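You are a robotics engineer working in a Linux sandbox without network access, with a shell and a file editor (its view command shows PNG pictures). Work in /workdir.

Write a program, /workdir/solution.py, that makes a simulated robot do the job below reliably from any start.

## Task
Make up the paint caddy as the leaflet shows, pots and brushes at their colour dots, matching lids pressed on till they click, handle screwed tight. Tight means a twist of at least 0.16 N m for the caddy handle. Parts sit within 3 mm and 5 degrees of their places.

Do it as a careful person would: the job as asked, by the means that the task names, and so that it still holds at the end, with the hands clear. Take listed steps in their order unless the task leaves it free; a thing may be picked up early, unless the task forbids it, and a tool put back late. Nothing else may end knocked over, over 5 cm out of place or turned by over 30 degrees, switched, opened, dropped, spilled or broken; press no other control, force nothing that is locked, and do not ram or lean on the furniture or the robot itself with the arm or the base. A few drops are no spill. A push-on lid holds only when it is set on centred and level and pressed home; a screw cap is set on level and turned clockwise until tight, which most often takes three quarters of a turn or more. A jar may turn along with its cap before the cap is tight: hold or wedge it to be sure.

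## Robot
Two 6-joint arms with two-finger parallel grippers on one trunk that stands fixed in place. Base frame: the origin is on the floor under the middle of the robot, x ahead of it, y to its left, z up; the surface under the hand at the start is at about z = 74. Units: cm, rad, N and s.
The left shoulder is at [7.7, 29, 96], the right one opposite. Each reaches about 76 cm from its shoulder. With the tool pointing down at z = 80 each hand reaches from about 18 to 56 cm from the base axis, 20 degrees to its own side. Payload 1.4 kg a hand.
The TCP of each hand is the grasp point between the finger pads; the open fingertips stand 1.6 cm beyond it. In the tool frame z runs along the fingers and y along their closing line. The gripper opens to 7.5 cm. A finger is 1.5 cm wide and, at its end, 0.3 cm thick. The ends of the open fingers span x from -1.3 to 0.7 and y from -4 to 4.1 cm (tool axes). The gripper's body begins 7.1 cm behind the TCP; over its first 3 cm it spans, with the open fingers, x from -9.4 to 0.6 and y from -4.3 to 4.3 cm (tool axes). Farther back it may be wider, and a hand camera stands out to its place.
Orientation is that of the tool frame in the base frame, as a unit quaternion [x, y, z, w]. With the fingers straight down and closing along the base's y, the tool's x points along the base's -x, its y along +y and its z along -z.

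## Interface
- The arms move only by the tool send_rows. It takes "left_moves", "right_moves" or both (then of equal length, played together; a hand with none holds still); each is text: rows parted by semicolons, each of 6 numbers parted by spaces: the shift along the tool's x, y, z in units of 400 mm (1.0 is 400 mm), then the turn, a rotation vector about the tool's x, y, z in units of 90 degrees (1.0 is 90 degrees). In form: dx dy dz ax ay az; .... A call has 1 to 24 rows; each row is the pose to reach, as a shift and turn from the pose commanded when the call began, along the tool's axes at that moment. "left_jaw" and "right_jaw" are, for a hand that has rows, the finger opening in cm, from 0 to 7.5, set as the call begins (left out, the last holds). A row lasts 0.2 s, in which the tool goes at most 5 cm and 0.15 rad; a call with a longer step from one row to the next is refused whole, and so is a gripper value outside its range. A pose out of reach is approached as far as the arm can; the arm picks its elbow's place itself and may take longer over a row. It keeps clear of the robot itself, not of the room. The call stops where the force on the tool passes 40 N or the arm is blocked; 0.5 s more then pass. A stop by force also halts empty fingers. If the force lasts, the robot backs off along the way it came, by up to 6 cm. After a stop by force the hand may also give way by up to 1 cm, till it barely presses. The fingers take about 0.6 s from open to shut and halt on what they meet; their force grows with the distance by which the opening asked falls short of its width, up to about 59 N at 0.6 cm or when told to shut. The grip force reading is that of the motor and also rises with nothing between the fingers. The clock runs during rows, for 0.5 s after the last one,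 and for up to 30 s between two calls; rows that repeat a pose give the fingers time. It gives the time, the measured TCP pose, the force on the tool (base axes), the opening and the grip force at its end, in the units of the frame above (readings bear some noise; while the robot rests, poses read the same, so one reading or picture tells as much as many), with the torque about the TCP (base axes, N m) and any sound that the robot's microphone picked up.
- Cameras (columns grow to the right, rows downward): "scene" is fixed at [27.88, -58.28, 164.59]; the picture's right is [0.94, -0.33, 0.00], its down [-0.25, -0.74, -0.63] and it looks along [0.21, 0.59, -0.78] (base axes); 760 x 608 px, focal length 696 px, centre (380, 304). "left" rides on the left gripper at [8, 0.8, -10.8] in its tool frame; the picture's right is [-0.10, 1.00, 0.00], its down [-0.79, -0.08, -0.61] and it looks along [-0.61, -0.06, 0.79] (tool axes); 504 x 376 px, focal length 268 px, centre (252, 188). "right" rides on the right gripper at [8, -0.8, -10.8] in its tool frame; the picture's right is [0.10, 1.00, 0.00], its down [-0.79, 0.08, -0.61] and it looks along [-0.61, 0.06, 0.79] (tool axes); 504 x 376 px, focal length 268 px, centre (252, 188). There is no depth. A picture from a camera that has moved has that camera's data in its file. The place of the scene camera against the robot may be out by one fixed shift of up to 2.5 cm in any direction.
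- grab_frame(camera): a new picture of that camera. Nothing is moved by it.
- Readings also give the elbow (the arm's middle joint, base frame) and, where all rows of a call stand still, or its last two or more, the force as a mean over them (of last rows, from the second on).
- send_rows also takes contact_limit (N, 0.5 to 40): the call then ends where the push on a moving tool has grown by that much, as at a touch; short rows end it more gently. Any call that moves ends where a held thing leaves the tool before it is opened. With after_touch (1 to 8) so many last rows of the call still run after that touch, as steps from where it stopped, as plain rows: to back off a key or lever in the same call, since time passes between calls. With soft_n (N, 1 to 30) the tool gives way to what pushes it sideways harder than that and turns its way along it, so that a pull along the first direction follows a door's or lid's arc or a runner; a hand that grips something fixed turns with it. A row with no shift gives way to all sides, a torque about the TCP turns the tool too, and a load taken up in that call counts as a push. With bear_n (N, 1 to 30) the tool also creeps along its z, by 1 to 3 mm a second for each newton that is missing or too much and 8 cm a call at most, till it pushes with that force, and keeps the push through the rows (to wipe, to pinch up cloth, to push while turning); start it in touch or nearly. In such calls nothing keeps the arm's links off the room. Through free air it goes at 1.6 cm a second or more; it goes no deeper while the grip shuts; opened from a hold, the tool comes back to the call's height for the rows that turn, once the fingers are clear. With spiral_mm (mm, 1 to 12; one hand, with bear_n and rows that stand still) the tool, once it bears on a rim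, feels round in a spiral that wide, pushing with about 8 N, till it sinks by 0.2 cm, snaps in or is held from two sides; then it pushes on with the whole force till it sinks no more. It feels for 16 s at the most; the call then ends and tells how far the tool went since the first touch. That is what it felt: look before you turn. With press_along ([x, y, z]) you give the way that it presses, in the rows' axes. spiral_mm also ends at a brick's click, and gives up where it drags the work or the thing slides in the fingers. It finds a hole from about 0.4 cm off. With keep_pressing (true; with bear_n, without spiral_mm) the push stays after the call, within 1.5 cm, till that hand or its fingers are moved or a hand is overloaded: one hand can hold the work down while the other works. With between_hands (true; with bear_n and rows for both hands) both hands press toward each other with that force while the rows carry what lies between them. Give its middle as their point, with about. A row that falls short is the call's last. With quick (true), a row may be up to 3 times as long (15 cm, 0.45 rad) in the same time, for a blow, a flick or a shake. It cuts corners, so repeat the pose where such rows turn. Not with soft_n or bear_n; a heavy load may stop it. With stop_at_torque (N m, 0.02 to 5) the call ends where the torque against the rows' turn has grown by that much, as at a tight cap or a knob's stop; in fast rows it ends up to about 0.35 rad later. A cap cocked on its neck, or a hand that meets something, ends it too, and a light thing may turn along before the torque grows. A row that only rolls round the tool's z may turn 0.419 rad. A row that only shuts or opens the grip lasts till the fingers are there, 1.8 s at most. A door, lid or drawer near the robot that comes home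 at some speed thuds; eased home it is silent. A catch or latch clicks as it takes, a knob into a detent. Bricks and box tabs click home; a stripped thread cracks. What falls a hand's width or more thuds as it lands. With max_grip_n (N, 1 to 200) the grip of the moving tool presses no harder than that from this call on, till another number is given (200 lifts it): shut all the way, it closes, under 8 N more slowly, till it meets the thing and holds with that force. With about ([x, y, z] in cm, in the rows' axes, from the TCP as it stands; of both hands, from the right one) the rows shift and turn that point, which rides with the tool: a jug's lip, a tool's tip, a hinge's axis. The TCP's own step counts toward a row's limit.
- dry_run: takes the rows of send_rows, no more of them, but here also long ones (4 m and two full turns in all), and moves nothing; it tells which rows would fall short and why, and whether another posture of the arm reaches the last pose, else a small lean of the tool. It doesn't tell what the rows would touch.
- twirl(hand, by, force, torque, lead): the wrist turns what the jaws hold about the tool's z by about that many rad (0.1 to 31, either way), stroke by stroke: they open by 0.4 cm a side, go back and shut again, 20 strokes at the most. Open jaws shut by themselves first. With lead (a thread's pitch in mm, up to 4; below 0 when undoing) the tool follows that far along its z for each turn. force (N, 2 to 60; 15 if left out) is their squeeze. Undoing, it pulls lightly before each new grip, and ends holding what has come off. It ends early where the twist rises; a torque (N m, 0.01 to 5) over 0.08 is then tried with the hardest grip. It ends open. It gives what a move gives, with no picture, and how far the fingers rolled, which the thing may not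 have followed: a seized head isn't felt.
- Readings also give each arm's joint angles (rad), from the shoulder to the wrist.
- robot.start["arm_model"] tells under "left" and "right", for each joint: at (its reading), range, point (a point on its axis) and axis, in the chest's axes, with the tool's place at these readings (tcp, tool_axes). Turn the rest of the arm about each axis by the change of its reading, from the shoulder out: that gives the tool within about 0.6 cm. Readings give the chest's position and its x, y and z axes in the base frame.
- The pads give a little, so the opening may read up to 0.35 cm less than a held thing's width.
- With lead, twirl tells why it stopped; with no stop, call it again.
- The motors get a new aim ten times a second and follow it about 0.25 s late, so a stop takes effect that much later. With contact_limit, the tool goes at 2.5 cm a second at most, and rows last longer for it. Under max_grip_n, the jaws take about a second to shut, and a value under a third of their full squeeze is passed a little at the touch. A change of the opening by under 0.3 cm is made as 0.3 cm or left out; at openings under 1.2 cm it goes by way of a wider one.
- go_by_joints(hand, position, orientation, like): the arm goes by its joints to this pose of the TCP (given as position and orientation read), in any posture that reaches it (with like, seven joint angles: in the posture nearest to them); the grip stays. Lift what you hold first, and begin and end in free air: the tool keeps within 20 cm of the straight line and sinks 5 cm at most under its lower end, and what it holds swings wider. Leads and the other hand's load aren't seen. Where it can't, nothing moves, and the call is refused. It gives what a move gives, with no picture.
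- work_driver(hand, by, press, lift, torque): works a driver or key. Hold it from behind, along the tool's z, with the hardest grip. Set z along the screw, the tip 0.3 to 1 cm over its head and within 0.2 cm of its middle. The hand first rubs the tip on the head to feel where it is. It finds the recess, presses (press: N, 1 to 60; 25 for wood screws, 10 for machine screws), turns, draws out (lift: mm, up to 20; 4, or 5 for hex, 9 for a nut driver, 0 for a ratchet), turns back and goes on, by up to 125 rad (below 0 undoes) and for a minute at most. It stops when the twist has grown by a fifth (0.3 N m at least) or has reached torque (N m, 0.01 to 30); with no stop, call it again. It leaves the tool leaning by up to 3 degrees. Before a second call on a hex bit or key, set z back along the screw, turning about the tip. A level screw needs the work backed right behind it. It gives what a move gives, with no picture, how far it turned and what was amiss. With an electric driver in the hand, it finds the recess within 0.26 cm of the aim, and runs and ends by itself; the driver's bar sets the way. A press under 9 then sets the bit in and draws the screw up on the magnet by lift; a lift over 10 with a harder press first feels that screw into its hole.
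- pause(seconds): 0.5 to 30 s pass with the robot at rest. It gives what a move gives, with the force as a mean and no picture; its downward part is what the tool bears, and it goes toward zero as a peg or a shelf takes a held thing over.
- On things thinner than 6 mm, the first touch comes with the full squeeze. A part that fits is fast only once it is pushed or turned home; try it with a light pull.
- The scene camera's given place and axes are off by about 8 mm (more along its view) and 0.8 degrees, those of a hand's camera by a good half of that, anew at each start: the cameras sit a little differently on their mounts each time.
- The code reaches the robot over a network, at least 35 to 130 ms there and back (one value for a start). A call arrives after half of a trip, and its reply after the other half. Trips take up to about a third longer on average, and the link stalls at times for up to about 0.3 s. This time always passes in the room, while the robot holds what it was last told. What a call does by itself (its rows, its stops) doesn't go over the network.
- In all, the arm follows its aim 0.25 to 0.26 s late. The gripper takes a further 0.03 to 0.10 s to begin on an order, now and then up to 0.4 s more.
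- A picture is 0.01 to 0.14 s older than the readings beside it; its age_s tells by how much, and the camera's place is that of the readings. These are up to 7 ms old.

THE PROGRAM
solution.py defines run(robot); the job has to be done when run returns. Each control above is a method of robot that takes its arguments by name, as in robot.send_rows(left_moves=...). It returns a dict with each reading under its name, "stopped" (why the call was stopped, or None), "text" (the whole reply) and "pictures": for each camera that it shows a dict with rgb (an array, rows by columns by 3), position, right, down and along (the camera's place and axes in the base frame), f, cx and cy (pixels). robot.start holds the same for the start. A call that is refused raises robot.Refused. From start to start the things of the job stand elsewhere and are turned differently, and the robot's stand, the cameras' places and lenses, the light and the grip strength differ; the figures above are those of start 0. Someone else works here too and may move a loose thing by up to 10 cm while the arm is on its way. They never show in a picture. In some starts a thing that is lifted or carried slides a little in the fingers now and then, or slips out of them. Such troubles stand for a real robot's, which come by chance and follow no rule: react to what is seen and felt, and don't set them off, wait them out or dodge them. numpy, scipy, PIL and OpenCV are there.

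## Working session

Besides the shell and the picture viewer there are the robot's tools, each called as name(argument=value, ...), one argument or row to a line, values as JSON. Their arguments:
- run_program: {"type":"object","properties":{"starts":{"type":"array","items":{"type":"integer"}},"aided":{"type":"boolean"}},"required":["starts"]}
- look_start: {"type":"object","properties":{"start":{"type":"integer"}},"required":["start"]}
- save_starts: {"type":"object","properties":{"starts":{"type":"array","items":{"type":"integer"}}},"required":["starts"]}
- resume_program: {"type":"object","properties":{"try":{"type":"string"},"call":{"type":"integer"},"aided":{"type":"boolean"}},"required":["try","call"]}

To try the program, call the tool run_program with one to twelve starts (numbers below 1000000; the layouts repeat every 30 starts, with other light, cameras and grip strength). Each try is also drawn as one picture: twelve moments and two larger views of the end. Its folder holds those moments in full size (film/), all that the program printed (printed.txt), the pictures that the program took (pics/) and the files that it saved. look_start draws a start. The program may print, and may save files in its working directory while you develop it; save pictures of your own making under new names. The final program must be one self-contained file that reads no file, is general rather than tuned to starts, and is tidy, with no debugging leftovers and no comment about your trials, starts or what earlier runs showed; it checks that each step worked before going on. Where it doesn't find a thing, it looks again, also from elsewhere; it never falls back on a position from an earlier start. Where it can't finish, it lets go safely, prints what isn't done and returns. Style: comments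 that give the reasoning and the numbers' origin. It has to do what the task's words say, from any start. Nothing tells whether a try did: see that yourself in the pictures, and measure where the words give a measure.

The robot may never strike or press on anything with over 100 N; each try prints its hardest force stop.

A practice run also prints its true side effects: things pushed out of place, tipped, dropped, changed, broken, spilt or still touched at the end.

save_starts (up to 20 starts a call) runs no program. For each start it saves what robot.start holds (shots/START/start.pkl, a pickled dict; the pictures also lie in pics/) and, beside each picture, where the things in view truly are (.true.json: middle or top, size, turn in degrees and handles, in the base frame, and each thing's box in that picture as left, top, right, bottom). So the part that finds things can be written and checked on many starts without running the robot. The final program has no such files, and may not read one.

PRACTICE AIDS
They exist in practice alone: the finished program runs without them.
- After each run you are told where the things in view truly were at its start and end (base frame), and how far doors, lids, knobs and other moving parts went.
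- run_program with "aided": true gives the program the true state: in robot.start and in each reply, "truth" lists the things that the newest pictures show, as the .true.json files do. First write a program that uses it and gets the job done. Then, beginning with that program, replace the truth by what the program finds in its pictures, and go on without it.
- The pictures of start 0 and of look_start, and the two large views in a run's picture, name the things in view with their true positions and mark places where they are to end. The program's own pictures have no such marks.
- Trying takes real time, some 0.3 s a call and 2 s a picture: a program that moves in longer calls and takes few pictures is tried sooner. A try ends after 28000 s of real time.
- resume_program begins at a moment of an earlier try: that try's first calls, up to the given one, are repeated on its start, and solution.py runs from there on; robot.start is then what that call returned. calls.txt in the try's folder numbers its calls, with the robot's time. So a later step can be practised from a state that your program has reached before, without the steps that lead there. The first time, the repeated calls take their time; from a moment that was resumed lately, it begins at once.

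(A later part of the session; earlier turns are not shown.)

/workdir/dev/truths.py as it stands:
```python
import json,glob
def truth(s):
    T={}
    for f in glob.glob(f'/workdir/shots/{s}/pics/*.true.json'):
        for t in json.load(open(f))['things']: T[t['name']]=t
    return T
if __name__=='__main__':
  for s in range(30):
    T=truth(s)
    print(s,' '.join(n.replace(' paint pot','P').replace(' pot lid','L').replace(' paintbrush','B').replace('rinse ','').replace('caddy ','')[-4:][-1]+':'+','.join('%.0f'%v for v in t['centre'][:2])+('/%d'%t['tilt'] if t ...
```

```bash
cd /workdir/dev && ls -la . src && cat build.sh env.py log.py && cat src/10_kin.py src/20_vision.py
```

```text
.:
total 2428
drwxr-xr-x 3 agent agent    4096 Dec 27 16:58 .
drwxr-xr-x 9 agent agent    4096 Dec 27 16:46 ..
-rw-r--r-- 1 agent agent     690 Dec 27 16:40 a1.py
-rw-r--r-- 1 agent agent    2221 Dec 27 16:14 base.py
-rwxr-xr-x 1 agent agent     135 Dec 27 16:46 build.sh
-rw-r--r-- 1 agent agent  214005 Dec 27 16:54 cal.pkl
-rw-r--r-- 1 agent agent    1403 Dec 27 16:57 env.py
-rw-r--r-- 1 agent agent    1368 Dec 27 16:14 exp1.py
-rw-r--r-- 1 agent agent    1451 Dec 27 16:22 exp2.py
-rw-r--r-- 1 agent agent    1447 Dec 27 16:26 exp3.py
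-rw-r--r-- 1 agent agent    1839 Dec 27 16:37 expA.py
-rw-r--r-- 1 agent agent     987 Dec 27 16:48 expB.py
-rw-r--r-- 1 agent agent 1056438 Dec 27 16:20 fits.pkl
-rw-r--r-- 1 agent agent   14526 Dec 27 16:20 fits.txt
-rw-r--r-- 1 agent agent 1054147 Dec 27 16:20 fits2.pkl
-rw-r--r-- 1 agent agent    2772 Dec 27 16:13 kin.py
-rw-r--r-- 1 agent agent     575 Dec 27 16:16 load.py
-rw-r--r-- 1 agent agent     575 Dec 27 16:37 log.py
-rw-r--r-- 1 agent agent     544 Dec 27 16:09 mont.py
drwxr-xr-x 2 agent agent    4096 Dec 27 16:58 src
-rw-r--r-- 1 agent agent     298 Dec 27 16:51 sv.py
-rw-r--r-- 1 agent agent    1403 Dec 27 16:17 t1.py
-rw-r--r-- 1 agent agent    2267 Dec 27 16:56 t10.py
-rw-r--r-- 1 agent agent     217 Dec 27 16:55 t11.py
-rw-r--r-- 1 agent agent    1552 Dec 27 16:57 t12.py
-rw-r--r-- 1 agent agent     753 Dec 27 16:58 t13.py
-rw-r--r-- 1 agent agent    1726 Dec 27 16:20 t2.py
-rw-r--r-- 1 agent agent    2525 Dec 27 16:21 t3.py
-rw-r--r-- 1 agent agent    1210 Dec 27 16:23 t4.py
-rw-r--r-- 1 agent agent    1564 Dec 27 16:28 t5.py
-rw-r--r-- 1 agent agent    3746 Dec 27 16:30 t6.py
-rw-r--r-- 1 agent agent     976 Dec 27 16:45 t7.py
-rw-r--r-- 1 agent agent     883 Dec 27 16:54 t8.py
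-rw-r--r-- 1 agent agent    3083 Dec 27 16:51 t9.py
-rw-r--r-- 1 agent agent     635 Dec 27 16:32 truths.py
-rw-r--r-- 1 agent agent    5779 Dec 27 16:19 vis0.py
-rw-r--r-- 1 agent agent    1230 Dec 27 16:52 zoom.py

src:
total 80
drwxr-xr-x 2 agent agent  4096 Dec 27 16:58 .
drwxr-xr-x 3 agent agent  4096 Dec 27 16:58 ..
-rw-r--r-- 1 agent agent  4578 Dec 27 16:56 10_kin.py
-rw-r--r-- 1 agent agent  7957 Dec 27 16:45 20_vision.py
-rw-r--r-- 1 agent agent 11602 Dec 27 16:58 30_arm.py
-rw-r--r-- 1 agent agent  6046 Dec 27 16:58 40_caddy.py
-rw-r--r-- 1 agent agent  4364 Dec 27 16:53 45_things.py
-rw-r--r-- 1 agent agent 11349 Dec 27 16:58 47_find.py
-rw-r--r-- 1 agent agent  4875 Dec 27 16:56 50_plan.py
-rw-r--r-- 1 agent agent  6196 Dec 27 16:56 70_job.py
#!/bin/sh
cd /workdir/dev; cat src/[1-8]*.py log.py "$@" > ../solution.py; python -m py_compile ../solution.py && wc -l ../solution.py
import sys,glob,pickle,time,json
for f in sorted(glob.glob('/workdir/dev/src/[1-8]*.py')): exec(compile(open(f).read(),f,'exec'))
from truths import truth
np.set_printoptions(precision=2,suppress=True,linewidth=200)
DEBUG=0
class Rb:
    def __init__(s,st): s.start=st
def mkview(d):
    v=View.__new__(View); v.__dict__.update(d); v.rgb=v.rgb.astype(np.float32); return v
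def loadrun(d):
    L=pickle.load(open(d+'/log.pkl','rb')); b=Bench(Rb(L['start']))
    b.caddy=Caddy(L['caddy'][0][:2],rotvec(L['caddy'][1])[2])
    for s,a in b.arms.items():
        A=L['arms'][s]; a.errors=A['errors']; a.sightings=A['sightings']; a.finger_fit=Fit(*A['ff']) if A['ff'] else None
    return L,b
ORG=np.array([54.7,29.4,DECK])
def survey(d):
    st=int(d.split('start')[1]); T=truth(st); L,b=loadrun(d); X=pickle.load(open(d+'/re.pkl','rb'))
    for s,a in b.arms.items(): a.errors=X['arms'][s]['errors']; a.sightings=X['arms'][s]['sightings']
    off=T['orange paintbrush']['centre'][1]
    for t in T.values(): t['p']=b.caddy.p+b.caddy.R@(np.array(t['centre'])-ORG-[0,off,0])
    T={n.replace('paint pot','pot').replace('pot lid','lid').replace('paintbrush','brush').replace('rinse','grey').replace('caddy','brown'):t for n,t in T.items()}
    V=[]
    for s,vd in X['V']: v=mkview(vd); v.arm=b.arms[s]; V.append(v)
    return b,V,T
RUNS=sorted(glob.glob('/workdir/runs/009*')+glob.glob('/workdir/runs/010*'))


import pickle, time
class Logged:
    def __init__(s,robot): s.r=robot; s.start=robot.start; s.Refused=robot.Refused; s.log=[]; s.note=None
    def __getattr__(s,name):
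        def f(**kw):
            r=getattr(s.r,name)(**kw)
            q={k:v for k,v in r.items() if k!='pictures'}; q['pictures']={c:{a:b for a,b in p.items() if a!='rgb'} for c,p in r['pictures'].items()}
            s.log.append(dict(call=name,kw=kw,r=q,note=s.note,t=time.time())); return r
        return f
    def save(s,**kw): pickle.dump(dict(start=s.start,log=s.log,**kw),open('log.pkl','wb'))
import collections
import copy
import itertools

import cv2
import numpy as np
from scipy import ndimage
from scipy.optimize import least_squares
from scipy.spatial.transform import Rotation

rad, deg, norm = np.radians, np.degrees, np.linalg.norm
UP = np.array([0.0, 0.0, 1.0])


# ---------------------------------------------------------------- geometry

def rot(axis, angle):
    """Rotation matrices about 'x', 'y' or 'z', for any array of angles."""
    angle = np.asarray(angle, float)
    i = 'xyz'.index(axis)
    j, k = (i + 1) % 3, (i + 2) % 3
    R = np.zeros(angle.shape + (3, 3))
    R[..., i, i] = 1
    R[..., j, j] = R[..., k, k] = np.cos(angle)
    R[..., k, j] = np.sin(angle)
    R[..., j, k] = -np.sin(angle)
    return R


def turn(vector):
    return Rotation.from_rotvec(vector).as_matrix()


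def rotvec(R):
    return Rotation.from_matrix(R).as_rotvec()


def unit(v):
    return v / (norm(v, axis=-1, keepdims=True) + 1e-12)


def apply(R, v):
    return np.einsum('...ij,...j->...i', R, v)


def aim(heading, pitch, roll=0):
    """Tool axes for fingers that lean from straight down by `pitch` toward `heading` (degrees)."""
    return rot('z', rad(heading)) @ rot('y', -rad(pitch)) @ rot('x', rad(roll)) @ np.diag([-1.0, 1.0, -1.0])


class Kinematics:
    """The arm as a turntable, three parallel hinges and a two-axis wrist, sized from the robot's own arm model."""

    JOINTS = [0, 1, 3, 4, 5, 6]  # the third of the seven readings is a dummy

    def __init__(self, model, chest):
        at = np.array(model['at'])[self.JOINTS]
        point = np.array(model['point'])[self.JOINTS] + chest
        axis = np.array(model['axis'], float)[self.JOINTS]
        side = np.sign(axis[0, 2])
        self.sign = np.array([side, 1, 1, 1, side, side])
        self.zero = np.array([0, 0, 0, 0, np.pi / 2, 0])
        self.range = np.sort((np.array(model['range'])[self.JOINTS] - self.zero[:, None]) * self.sign[:, None], axis=1)
        self.base = np.r_[point[0, :2], point[1, 2]]
        forearm = point[3] - point[2]
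        wrist = point[4] + axis[4] * ((point[5] - point[4]) @ axis[4])
        self.links = norm(point[1, :2] - point[0, :2]), norm(point[2] - point[1]), norm(forearm), norm(wrist - point[3])
        self.bend = at[1] + at[2] - np.arctan2(norm(forearm[:2]), forearm[2])
        self.tool = np.array(model['tool_axes']) @ (np.array(model['tcp']) + chest - wrist)

    def angles(self, reading):
        return (np.array(reading)[self.JOINTS] - self.zero) * self.sign

    def chain(self, q):
        """The joints' axes, a point on each, and the TCP's position and axes."""
        l0, l1, l2, l3 = self.links
        A = rot('z', q[..., 0])
        shoulder = self.base + l0 * A[..., 0]
        elbow = shoulder + l1 * (A @ rot('y', q[..., 1]))[..., 2]
        hinge = elbow + l2 * (A @ rot('y', q[..., 1] + q[..., 2] - self.bend))[..., 2]
        B = A @ rot('y', q[..., 1] + q[..., 2] + q[..., 3])
        wrist = hinge + l3 * B[..., 2]
        R = B @ rot('x', q[..., 4]) @ rot('z', q[..., 5])
        axes = np.stack([A[..., 2], A[..., 1], A[..., 1], A[..., 1], B[..., 0], R[..., 2]], -2)
        points = np.stack([self.base + 0 * shoulder, shoulder, elbow, hinge, wrist, wrist], -2)
        return axes, points, wrist + R @ self.tool, R

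    def pose(self, q):
        return self.chain(q)[2:]

    def solve(self, p, R):
        """Joint angles for any array of poses, elbow up; NaN where the pose is out of reach."""
        l0, l1, l2, l3 = self.links
        w = p - R @ self.tool - self.base
        q0 = np.arctan2(w[..., 1], w[..., 0])
        M = rot('z', -q0) @ R
        slope = np.arctan2(M[..., 0, 2], M[..., 2, 2]) % (2 * np.pi)
        r = np.hypot(w[..., 0], w[..., 1]) - l0 - l3 * np.sin(slope)
        z = w[..., 2] - l3 * np.cos(slope)
        cosine = (r * r + z * z - l1 * l1 - l2 * l2) / (2 * l1 * l2)
        fold = np.arccos(np.where(np.abs(cosine) <= 1, cosine, np.nan))
        q1 = np.arctan2(r, z) - np.arctan2(l2 * np.sin(fold), l1 + l2 * np.cos(fold))
        q2 = fold + self.bend
        q4 = -np.arcsin(np.clip(M[..., 1, 2], -1, 1))
        q5 = np.arctan2(M[..., 1, 0], M[..., 1, 1])
        return np.stack(np.broadcast_arrays(q0, q1, q2, slope - q1 - q2, q4, q5), -1)

    def margin(self, q):
        """Radians left to the nearest joint limit; a nearly straight elbow counts as one."""
        room = np.minimum(q - self.range[:, 0], self.range[:, 1] - q)
        room[..., 2] = np.minimum(room[..., 2], (q[..., 2] - self.bend - 0.2) / 2)
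        return np.nan_to_num(room.min(-1), nan=-1)


# ---------------------------------------------------------------- pictures

class View:
    """A picture with the place of its camera; `hidden` marks the pixels that fingers or other things cover."""

    def __init__(self, picture, p=None, R=None):
        if R is None:
            p = np.array(picture['position'])
            R = Rotation.from_matrix(np.c_[picture['right'], picture['down'], picture['along']]).as_matrix()
        self.p, self.R, self.f = p, R, picture['f']
        self.centre = np.array([picture['cx'], picture['cy']]) - 0.5  # array indices count pixel middles
        self.rgb = picture['rgb'].astype(np.float32)
        self.hidden = np.zeros(self.rgb.shape[:2], np.uint8)

    def project(self, P):
        Q = (P - self.p) @ self.R
        return Q[..., :2] / np.maximum(Q[..., 2:], 0.5) * self.f + self.centre

    def shows(self, uv, border=3):
        height, width = self.hidden.shape
        u, v = np.rint(uv[..., 0]).astype(int), np.rint(uv[..., 1]).astype(int)
        inside = (u >= border) & (u < width - border) & (v >= border) & (v < height - border)
        return inside & (self.hidden[np.clip(v, 0, height - 1), np.clip(u, 0, width - 1)] == 0)

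    def cover(self, P, grow=3):
        """Hides what lies behind the convex body round the points P."""
        hull = cv2.convexHull(np.rint(self.project(P)).astype(np.int32))
        cv2.fillConvexPoly(self.hidden, hull, 1)
        cv2.polylines(self.hidden, [hull], True, 1, 2 * grow)

    def covered(self, bodies):
        """A copy in which these convex bodies are hidden too."""
        other = copy.copy(self)
        other.hidden = self.hidden.copy()
        for P in bodies:
            if ((P - self.p) @ self.R[:, 2]).min() > 1:
                other.cover(P)
        return other

    def normals(self, P, tangents):
        """Unit normals in the picture of curves through P, on the right hand of their tangents."""
        t = unit(self.project(P + 0.01 * tangents) - self.project(P))
        return np.c_[-t[:, 1], t[:, 0]]


def sample(image, uv, how=cv2.INTER_LINEAR):
    flat = uv.reshape(-1, 1, 2).astype(np.float32)
    step = 30000  # remap takes fewer than 2**15 rows
    parts = [cv2.remap(image, flat[i:i + step], None, how, borderMode=cv2.BORDER_REPLICATE)
             for i in range(0, max(len(flat), 1), step) if len(flat)]
    return np.concatenate(parts or [np.zeros(0)]).reshape(uv.shape[:-1] + image.shape[2:])


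# Brightness and two opponent colours. Brightness counts less, as shade and shadow make edges in it alone.
OPPONENT = np.array([[0.577, 0.577, 0.577], [0.707, -0.707, 0], [0.408, 0.408, -0.816]]) * [[0.45], [1], [1]]


def find_edges(view, uv, normals, reach, tint):
    """How far along each normal the best edge lies (px) and its step; `tint` is the colour step looked for, if known."""
    s = np.arange(-reach - 1, reach + 1.01, 0.5)
    profile = sample(view.rgb, uv[:, None] + s[:, None] * normals[:, None], cv2.INTER_CUBIC)
    step = profile[:, 2:] - profile[:, :-2]
    step = norm(step @ OPPONENT.T, axis=2) if tint is None else np.einsum('ijk,ik->ij', step, tint)
    s = s[1:-1]
    peak = (step[:, 1:-1] >= step[:, 2:]) & (step[:, 1:-1] >= step[:, :-2])
    k = ((step * np.exp(-0.5 * (s / reach) ** 2))[:, 1:-1] * peak).argmax(1) + 1
    i = np.arange(len(k))
    a, b, c = step[i, k - 1], step[i, k], step[i, k + 1]
    return s[k] + np.clip(0.25 * (a - c) / np.minimum(a - 2 * b + c, -1e-6), -0.25, 0.25), b * peak[i, k - 1]


Fit = collections.namedtuple('Fit', 'p R information matched visible')


def align(views, outline, p, R, prior, reaches, faint=4):
    """Shifts and turns a rigid model till its outline lies on the edges in the pictures.

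    outline(view, p, R) gives points, their normals in the picture and their colour steps. `prior` is the inverse
    covariance of the shift (cm) and turn (rad) from where it begins. Edges are sought `reaches` px away, round by round.
    """
    p0, R0, information, matched, visible = p, R, prior, 0, 0
    for reach in reaches:
        slopes, misses, visible = [np.zeros((0, 6))], [np.zeros(0)], 0
        for view in views:
            P, normals, tint = outline(view, p, R)
            uv, depth = view.project(P), (P - view.p) @ view.R[:, 2]
            keep = view.shows(uv) & (depth > 2)
            if not keep.any():
                continue
            P, normals, uv, depth = P[keep], normals[keep], uv[keep], depth[keep]
            miss, step = find_edges(view, uv, normals, reach, None if tint is None else tint[keep])
            push = np.c_[normals * view.f, -np.sum(normals * (uv - view.centre), 1)] / depth[:, None] @ view.R.T
            slopes.append(np.c_[push, np.cross(P - p, push)][step > faint])
            misses.append(miss[step > faint])
            visible += len(P)
        J, miss = np.vstack(slopes), np.concatenate(misses)
        drift, x = np.r_[p - p0, rotvec(R @ R0.T)], np.zeros(6)
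        for scale in (reach / 2, reach / 3, reach / 4, reach / 5):
            # Neighbouring edge points share their errors, so each counts as good to 0.8 px and no better.
            weight = 1 / (1 + ((miss - J @ x) / scale) ** 2) / max(0.8, reach / 4) ** 2
            information = (J.T * weight) @ J + prior
            x = np.linalg.solve(information, (J.T * weight) @ miss - prior @ drift)
        p, R = p + x[:3], turn(x[3:]) @ R
        matched = int(np.sum(np.abs(miss - J @ x) < 0.8))
    return Fit(p, R, information - prior, matched, visible)


def spread(shift, angle):
    """The prior for `align` from standard deviations in cm and degrees, each one number or three."""
    return np.diag(1 / np.r_[np.broadcast_to(shift, 3), rad(np.broadcast_to(angle, 3))] ** 2)


def ring(radius, count):
    a = np.arange(count) * 2 * np.pi / count
    return radius * np.c_[np.cos(a), np.sin(a), 0 * a]


# ---------------------------------------------------------------- the gripper's shape

# One finger in tool axes as (x, distance outward from its pad, z), measured from its outline in the pictures.
FINGER = np.array([
    (-0.3, 0, 1.6), (0.7, 0, 1.6), (-0.3, 0.25, 1.6), (0.7, 0.25, 1.6),
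    (0.7, 0, 0.6), (0.7, 0.42, 0.6), (-1.3, 0, 0.55), (-1.3, 0.4, 0.55), (-0.3, 0.45, 0.5),
    (0.7, 0, -0.4), (0.7, 0.6, -0.4), (-2.2, 0, -0.4), (-2.2, 0.6, -0.4), (-0.7, 0.65, -0.4),
    (0.7, 0, -1.7), (0.7, 1.0, -1.7), (-3.1, 0, -1.3), (-3.1, 0.8, -1.3), (-1.2, 1.0, -1.5),
    (0.7, 0, -3), (0.7, 1.5, -3), (-4.9, 0, -3.1), (-4.9, 1.5, -3.1), (-2, 1.7, -3), (-4, 0, -2.2),
    (0.7, 0, -4.6), (0.7, 2.8, -4.6), (-6.7, 0, -4.2), (-6.7, 2.3, -4.2), (-3, 2.8, -4.6), (-5.8, 0, -3.65),
    (-9, 0, -4.7), (-9, 2.8, -4.7), (-9, 2.8, -6), (0.7, 2.8, -6), (-4, 2.8, -6), (-7.9, 0, -4.45)])
# Stretches of it that stand out against the background: two ends, the side of the background, points on it.
FINGER_EDGES = [((0.7, 0.298, 1.3), (0.7, 0.547, -0.1), 1, 14), ((0.7, 0.595, -0.71), (0.7, 1.271, -2.48), 1, 16),
                ((-0.55, -0.012, 1.34), (-1.2, -0.006, 0.655), -1, 8), ((-1.48, -0.007, 0.365), (-2.92, 0.097, -1.115), -1, 12)]
PALM = np.array([(x, y, -4.7) for x in (0.7, -1.5, -4, -6.5, -9) for y in (-1.5, 0, 1.5)]
                + [(x, y, z) for x in (0.6, -2.7, -6, -9.4) for y in (-4.3, -2, 0, 2, 4.3) for z in (-6, -8.6)])


def finger(side, gap, points=FINGER):
    return (points + [0, gap / 2, 0]) * [1, side, 1]


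def finger_outline(view, p, R):
    """The edges of both fingers at the opening of that picture; the fingers are darker than what lies behind."""
    points, tangents = [], []
    for side in (-1, 1):
        for a, b, outward, count in FINGER_EDGES[:4 if view.gap > 2.5 else 2]:
            line = finger(side, view.gap, np.linspace(a, b, count))
            points.append(line)
            tangents.append(np.tile((line[0] - line[1]) * outward * side, (count, 1)))
    P = p + np.vstack(points) @ R.T
    return P, view.normals(P, np.vstack(tangents) @ R.T), np.full(P.shape, 0.577)
```

```bash
cd /workdir/dev && cat src/30_arm.py src/40_caddy.py
```

```text
# ---------------------------------------------------------------- one arm

class Trouble(Exception):
    """A step did not work; the text tells why."""


class Arm:
    """An arm with soft, sticking joints whose readings are off by degrees: its command, and a model of where it truly is."""

    STIFFNESS = np.array([80.0, 80, 80, 10, 10, 10])  # N m/rad, from the force read at known command offsets
    # Friction stops each joint this far short of its command, moving up and moving down. Refined as the arm moves.
    TRAIL = rad([[0.33, 1.3, 0.9, 1.35, 1.05, 0.87], [-0.33, -1.7, -1.25, -1.4, -1.0, -0.85]])
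    # The errors of the readings, as expected and their spread (from fits to pictures of the caddy). For each joint:
    # zero offset, sag per unit of weight, play and gain. Then shift and tilt of the shoulder and of the camera's mount.
    EXPECTED = np.r_[rad([0, 0, -1.75, 1.1, 0, 0]), rad([0, 0.07, 0.46, 0.1, 0, 0]), -rad([0.14, 0.13, 0.07, 0, 0.12, 0.02]),
                     rad([0, 0, 0, 0.3, 0, 0.2]), 0, 0, 0, rad([0, -0.85]), np.zeros(6)]
    SPREAD = np.r_[rad([5, 1, 1.2, 2.5, 2.5, 2.5]), rad([0.01, 0.04, 0.15, 0.3, 0.5, 0.1]), rad([0.04] * 6),
                   rad([0.2, 0.3, 0.3, 0.4, 0.5, 0.4]), 4, 4, 0.4, rad([0.3, 0.3]), [0.5] * 3, rad([0.4] * 3)]
    MIDDLE = rad([0, 25, 75, 65, 0, 0])  # the usual posture, about which the gains count

    def __init__(self, robot, side):
        start = robot.start
        self.robot, self.side = robot, side
        self.kin = Kinematics(start['arm_model'][side], np.array(start['chest position']))
        self.trail, self.errors = self.TRAIL.copy(), self.EXPECTED.copy()
        self.read(start)
        self.command = self.q.copy()
        p, R = self.kin.pose(self.q)
        given = View(start['pictures'][side])
        self.mount = R.T @ (given.p - p), R.T @ given.R
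        self.sightings, self.finger_fit = [], None
        self.load = None  # the thing in the fingers
        self.heard = ''

    def read(self, reply):
        # The joints read to 0.0005 rad and the TCP to 0.01 cm, so the TCP's reading sharpens the joints'.
        q = self.kin.angles(reply[self.side + '_joint angles'])
        axes, points, tcp, _ = self.kin.chain(q)
        J, miss = np.cross(axes, tcp - points).T, np.array(reply[self.side + '_position']) - tcp
        self.q = q + J.T @ np.linalg.solve(J @ J.T + np.eye(3) * (0.01 / 0.0005) ** 2, miss)
        self.gap = reply[self.side + '_finger_gap']
        self.reply = reply

    # -- where it truly is

    def slack(self):
        """To which side each joint's play is taken up, -1 to 1."""
        return np.tanh(2 * (self.command - self.q) / self.TRAIL[0])

    def weight(self, q):
        """The torque of the arm's own weight on each joint (kg dm), from rough masses of its four main parts."""
        axes, points, _, R = self.kin.chain(q)
        middles = [(points[..., i, :] + points[..., i + 1, :]) / 2 for i in (1, 2, 3)] + [points[..., 4, :] + 6 * R[..., 2]]
        torque = np.zeros_like(q)
        for middle, mass, borne_by in zip(middles, (1.3, 1.0, 0.5, 0.8), (2, 3, 4, 6)):
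            lever = middle[..., None, :] - points
            torque[..., :borne_by] += mass / 10 * (lever[..., 0] * axes[..., 1] - lever[..., 1] * axes[..., 0])[..., :borne_by]
        return torque

    def true_angles(self, q, slack, x, weight=None):
        return q + x[:6] + x[6:12] * (self.weight(q) if weight is None else weight) + x[12:18] * slack + x[18:24] * (q - self.MIDDLE)

    def chain(self, q, slack=0.0, errors=None, weight=None):
        """The joints' true axes and points and the tool's true pose at the readings q."""
        x = self.errors if errors is None else errors
        axes, points, p, R = self.kin.chain(self.true_angles(q, slack, x, weight))
        tilt, base = rot('x', x[27]) @ rot('y', x[28]), self.kin.base
        return axes @ tilt.T, (points - base) @ tilt.T + base + x[24:27], (p - base) @ tilt.T + base + x[24:27], tilt @ R

    def pose(self, q=None):
        """The true TCP position and tool axes, now or at the readings q."""
        return (self.chain(self.q, self.slack()) if q is None else self.chain(q))[2:]

    def readings_for(self, p, R):
        x, base = self.errors, self.kin.base
        tilt = rot('x', x[27]) @ rot('y', x[28])
        true = self.kin.solve((p - base - x[24:27]) @ tilt + base, tilt.T @ R)
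        q = true - x[:6]
        for _ in range(2):
            q = q + true - self.true_angles(q, 0, x)
        return q

    def jacobian(self, point, q=None):
        """Shift (cm) and turn of a point that rides with the tool, per radian of each joint."""
        axes, points, _, _ = self.chain(self.q if q is None else q)
        return np.c_[np.cross(axes, point - points), axes].T

    def on_mount(self, p, R, errors=None):
        """The camera's place and axes for a pose of the tool."""
        x = self.errors if errors is None else errors
        return p + R @ (self.mount[0] + x[29:32]), R @ turn(x[32:35]) @ self.mount[1]

    def locate(self, view):
        """Places a picture of this hand's camera by the model as it now stands."""
        view.tool = self.chain(*view.state)[2:]
        view.p, view.R = self.on_mount(*view.tool)

    # -- looking

    def look(self):
        """A picture from the hand's camera, placed by the arm's model, with the gripper's own parts hidden."""
        p, R = self.pose()
        view = View(self.robot.grab_frame(camera=self.side)['pictures'][self.side], *self.on_mount(p, R))
        view.arm, view.gap, view.tool, view.state = self, self.gap, (p, R), (self.q, self.slack())
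        for side in (-1, 1):
            view.cover(p + finger(side, self.gap) @ R.T)
        view.cover(p + PALM @ R.T)
        return view

    def fit_fingers(self, views):
        """Finds how the camera sits on its mount from the outline of the fingers, in pictures at different openings."""
        plain = []
        for view in views:
            view = copy.copy(view)
            (view.p, view.R), view.hidden = self.mount, np.zeros_like(view.hidden)
            plain.append(view)
        # The mount's error turns about the camera, which a turn about the TCP mimics only together with a shift.
        lever = np.eye(6)
        lever[:3, 3:] = np.cross(self.mount[0], np.eye(3)).T * -1
        prior = lever.T @ spread(0.5, 0.4) @ lever
        self.finger_fit = align(plain, finger_outline, np.zeros(3), np.eye(3), prior, (24, 16, 10, 6, 4, 3, 2, 2), 6)
        self.calibrate()

    def note(self, view, fit, p, R):
        """Keeps a fit of the caddy, which stands at p and R, as one more measurement of the arm's errors."""
        q, slack = view.state
        J = self.jacobian(p, q)
        # Besides the picture's own uncertainty, the model misses each joint by about 0.06 degrees.
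        covariance = np.linalg.inv(fit.information + spread(5, 20)) + J @ J.T * rad(0.06) ** 2 + np.linalg.inv(spread(0.02, 0.02))
        self.sightings.append((q, slack, view.R.T @ (fit.p - view.p), view.R.T @ fit.R @ R.T, p,
                               np.linalg.inv(np.linalg.cholesky(covariance))))
        self.calibrate()

    def calibrate(self):
        """Least squares for the errors over all sightings of the caddy and the fit of the fingers."""
        if self.sightings:
            q, slack, seen_p, seen_R, true_p, whiten = map(np.array, zip(*self.sightings))
            weight = self.weight(q)
        if self.finger_fit:
            root = np.linalg.cholesky(self.finger_fit.information + spread(5, 20)).T
            fingers = self.mount[1].T @ (self.finger_fit.p - self.mount[0]), self.mount[1].T @ self.finger_fit.R

        def misses(x):
            parts = [(x - self.EXPECTED) / self.SPREAD]
            if self.finger_fit:
                p, R = self.on_mount(np.zeros(3), np.eye(3), x)
                parts.append(root @ np.r_[p + R @ fingers[0], rotvec(R @ fingers[1])])
            if self.sightings:
                p, R = self.on_mount(*self.chain(q, slack, x, weight)[2:], x)
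                parts.append(apply(whiten, np.c_[p + apply(R, seen_p) - true_p, rotvec(R @ seen_R)]).ravel())
            return np.concatenate(parts)

        result = least_squares(misses, self.errors, x_scale=self.SPREAD, loss='soft_l1', f_scale=2.5, max_nfev=60, ftol=1e-4)
        self.errors, self.misfit = result.x, result.fun

    # -- moving

    def send(self, path, jaw=None, **options):
        """Commands these joint angles one after the other, in rows within the robot's 5 cm and 0.15 rad."""
        rows, a = [], self.command
        for b in path:
            (pa, Ra), (pb, Rb) = self.kin.pose(a), self.kin.pose(b)
            count = int(max(norm(pb - pa) / 4, norm(rotvec(Ra.T @ Rb)) / 0.12, np.abs(b - a).max() / 0.15)) + 1
            rows += [a + (b - a) * (i + 1) / count for i in range(count)]
            a = b
        rows = np.clip(rows, self.kin.range[:, 0] + 0.004, self.kin.range[:, 1] - 0.004)
        if jaw is not None:
            options[self.side + '_jaw'] = float(np.clip(jaw, 0, 7.5))
        for i in range(0, len(rows), 24):
            (p0, R0), (P, R) = self.kin.pose(self.command), self.kin.pose(rows[i:i + 24])
            steps = np.c_[(P - p0) @ R0 / 40, rotvec(R0.T @ R) / (np.pi / 2)]
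            options[self.side + '_moves'] = ';'.join(' '.join('%.6f' % v for v in step) for step in steps)
            self.read(self.robot.send_rows(**options))
            self.command = rows[i:i + 24][-1]
            self.heard += self.reply['text']
            if self.reply['stopped'] or 'out of reach' in self.reply['text']:
                print('STOP', self.reply['stopped'], [l for l in self.reply['text'].split('\n') if not l.startswith(('left', 'right', 'chest'))])

    def lead(self, way):
        return np.where(way > 0, self.trail[0], self.trail[1])

    def follow(self, path, **options):
        """Takes the readings along `path`: each joint's command runs ahead by what friction holds it back."""
        path = np.vstack([self.q, path])
        steps = np.diff(path, axis=0)
        moving = np.abs(path - self.q).max(0) > rad(0.12)  # finer steps drown in the joints' sticking
        leads = np.where(moving, self.lead(steps), 0)
        commands = np.where(moving, path[1:] + leads, self.command)
        # The first row takes up most of the slack, so that the joints set off together.
        self.send(np.vstack([np.where(moving, self.q + 0.7 * leads[0], self.command), commands]), **options)
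        return steps[-1], path[-1] - path[0]

    def move(self, path, **options):
        """As `follow`, through free air, where what is left of the way shows the friction."""
        last, whole = self.follow(path, **options)
        for j in np.flatnonzero((np.abs(whole) > rad(1)) & (last * whole > 0)):
            way = int(last[j] < 0)
            share = np.clip((self.command[j] - self.q[j]) / self.TRAIL[way, j], 0.5, 1.6)
            self.trail[way, j] += 0.25 * (share * self.TRAIL[way, j] - self.trail[way, j])

    def line(self, p, R, step=2.0):
        """The readings along a straight way of the tool from where it is to p and R."""
        p0, R0 = self.pose(self.q)
        w = rotvec(R @ R0.T)
        count = int(max(norm(p - p0) / step, norm(w) / rad(3 * step))) + 1
        t = np.arange(1, count + 1)[:, None] / count
        path = self.readings_for(p0 + t * (p - p0), turn(t * w) @ R0)
        if np.isnan(path).any():
            raise Trouble('the way is out of reach')
        return path

    def grip(self, jaw, **options):
        self.send([self.command], jaw=jaw, **options)


# ---------------------------------------------------------------- the caddy

TABLE, MAT, DECK = 74.0, 74.9, 78.4  # heights of the table, of the mat on it and of the caddy's top
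# The caddy's top as measured in pictures (cm), from the middle of the six pot wells; the long side runs along y.
DECK_BOX = np.array([[-8.98, -18.22], [7.8, 9.52]])
MAT_BOX = np.array([[-11.5, -47.9], [19.0, 41.1]])  # the mat on which it stands
WELLS = [(x, y) for x in (4.2, -4.2) for y in (-6.4, 0, 6.4)]
WELL_DOTS = [(x, y) for x in (7.03, -7.24) for y in (-6.4, 0, 6.4)]
HOLES = [(5.3, y) for y in (-11.0, -13.8, -16.6)]
HOLE_DOTS = [(3.72, y) for _, y in HOLES]
BEAKER_WELL, STUD = (-3.5, -14.0), (-0.1, -3.35)
CIRCLES = ([(c, 1.86, 28, True) for c in WELLS] + [(BEAKER_WELL, 2.55, 36, True)] + [(c, 0.48, 10, True) for c in HOLES]
           + [(c, 0.61, 14, False) for c in WELL_DOTS] + [(c, 0.42, 10, False) for c in HOLE_DOTS])
WOOD = np.array([200.0, 150, 100])


def woodiness(view):
    """0 to 1 for each pixel: how much it has the orange-brown of the caddy."""
    r, g, b = np.moveaxis(cv2.GaussianBlur(view.rgb, (0, 0), 1), 2, 0)
    warm = (r - b) / (r + 20)
    hue = (g - b) / np.maximum(r - b, 1)
    return np.clip((warm - 0.12) / 0.15, 0, 1) * np.clip(1.6 - np.abs(hue - 0.48) / 0.22, 0, 1)


class Caddy:
    """The caddy's place. Everything else is measured against it, so an error in it shifts the whole scene alike."""

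    def __init__(self, p, heading):
        self.p, self.R = np.r_[p, DECK], rot('z', heading)
        points, outward, self.owner = [], [], []
        for i, (centre, radius, count, _) in enumerate(CIRCLES):
            points.append(np.r_[centre, 0] + ring(radius, count))
            outward.append(ring(1, count))
            self.owner += [i] * count
        corners = self.corners()
        for a, b in zip(corners, np.roll(corners, -1, 0)):
            points.append(a + (b - a) * np.linspace(0.03, 0.97, 26)[:, None])
            outward.append(np.tile(unit(np.cross(b - a, UP)), (26, 1)))
            self.owner += [-1] * 26
        self.points, self.outward, self.owner = np.vstack(points), np.vstack(outward), np.array(self.owner)

    @staticmethod
    def corners():
        (x0, y0), (x1, y1) = DECK_BOX
        return np.array([[x0, y0, 0], [x1, y0, 0], [x1, y1, 0], [x0, y1, 0]])

    def at(self, xy, z=DECK):
        return self.p + self.R @ np.r_[xy, z - DECK]

    def local(self, P):
        return (P - self.p) @ self.R

    def inside(self, P, box):
        """How far inside a box (given in the caddy's axes) the points lie, seen from above; below 0 outside."""
        xy = self.local(P)[..., :2]
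        return np.minimum(xy - box[0], box[1] - xy).min(-1)

    def ground(self, P):
        return np.where(self.inside(P, MAT_BOX) > 0, MAT, TABLE)

    def outline(self, view, p, R):
        P, outward = p + self.points @ R.T, self.outward @ R.T
        # The colour steps outward: from a dark well or a dot of whatever colour to wood, and from wood to grey.
        centres = p + np.array([np.r_[c[0], 0] for c in CIRCLES]) @ R.T
        dots = WOOD - sample(view.rgb, view.project(centres))
        steps = np.where(np.array([c[3] for c in CIRCLES])[:, None], [110, 90, 70], dots)
        tint = unit(np.vstack([steps, [-0.75, 0, 0.66]]))[self.owner]
        # A side that faces the camera is of the same wood as the top, so the edge between them is left out.
        keep = (self.owner >= 0) | (np.sum((view.p - P) * outward, 1) < 0)
        return P[keep], view.normals(P, np.cross(R[:, 2], outward))[keep], tint[keep]

    @staticmethod
    def template(xy):
        """How bright the wood is at points of the caddy's top: 1 on it, less in the wells and 0 beside it."""
        value = np.all((xy > DECK_BOX[0]) & (xy < DECK_BOX[1]), -1).astype(np.float32)
        for centre, radius, _, _ in CIRCLES[:7]:
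            value[norm(xy - centre, axis=-1) < radius] = 0.5
        return value

    @classmethod
    def search(cls, view, middle, half, headings):
        """The best match in the picture, laid flat at the caddy's height, within `half` cm of `middle`: score, p, heading."""
        cell, size = 0.4, 21.0
        axis = np.arange(-half - size, half + size, cell)
        flat = np.stack(np.meshgrid(middle[0] + axis, middle[1] + axis, indexing='ij'), -1)
        P = np.concatenate([flat, np.full(flat.shape[:2] + (1,), DECK)], -1)
        uv = view.project(P)
        shown = view.shows(uv) & ((P - view.p) @ view.R[:, 2] > 2)
        wood = sample((woodiness(view) * view.rgb[..., 0]).astype(np.float32), uv) * shown
        wood = np.minimum(wood / np.percentile(np.r_[wood[wood > 30], 255], 60), 1)
        local = np.stack(np.meshgrid(*[np.arange(-size, size, cell)] * 2, indexing='ij'), -1)
        best = (-np.inf,)
        for heading in headings:
            shape = cls.template(local @ rot('z', heading)[:2, :2])
            # Least squares over the shown pixels, against a picture without any caddy.
            gain = (2 * cv2.matchTemplate(wood.astype(np.float32), shape, cv2.TM_CCORR)
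                    - cv2.matchTemplate(shown.astype(np.float32), shape ** 2, cv2.TM_CCORR)) / np.sum(shape ** 2)
            i, j = np.unravel_index(gain.argmax(), gain.shape)
            if gain[i, j] > best[0]:
                best = gain[i, j], flat[i, j] + size, heading
        return best

    def measure(self, view, rough):
        """Fits the caddy in a picture; `rough` when the camera's place may be off by centimetres and degrees."""
        if not rough:
            return align([view], self.outline, self.p, self.R, spread(0.6, 1.2), (7, 4, 3, 2, 2), 7)
        heading = rotvec(self.R)[2]
        _, xy, heading = self.search(view, self.p, 12, heading + rad(np.arange(-12, 13, 2)))
        p = np.r_[xy, DECK]
        fits = [align([view], self.outline, view.p + scale * (p - view.p), rot('z', heading), spread(3, 6),
                      (14, 12, 10, 8, 6, 4, 3, 2, 2), 7) for scale in (1, 0.93, 1.07)]
        return max(fits, key=lambda fit: fit.matched)
```

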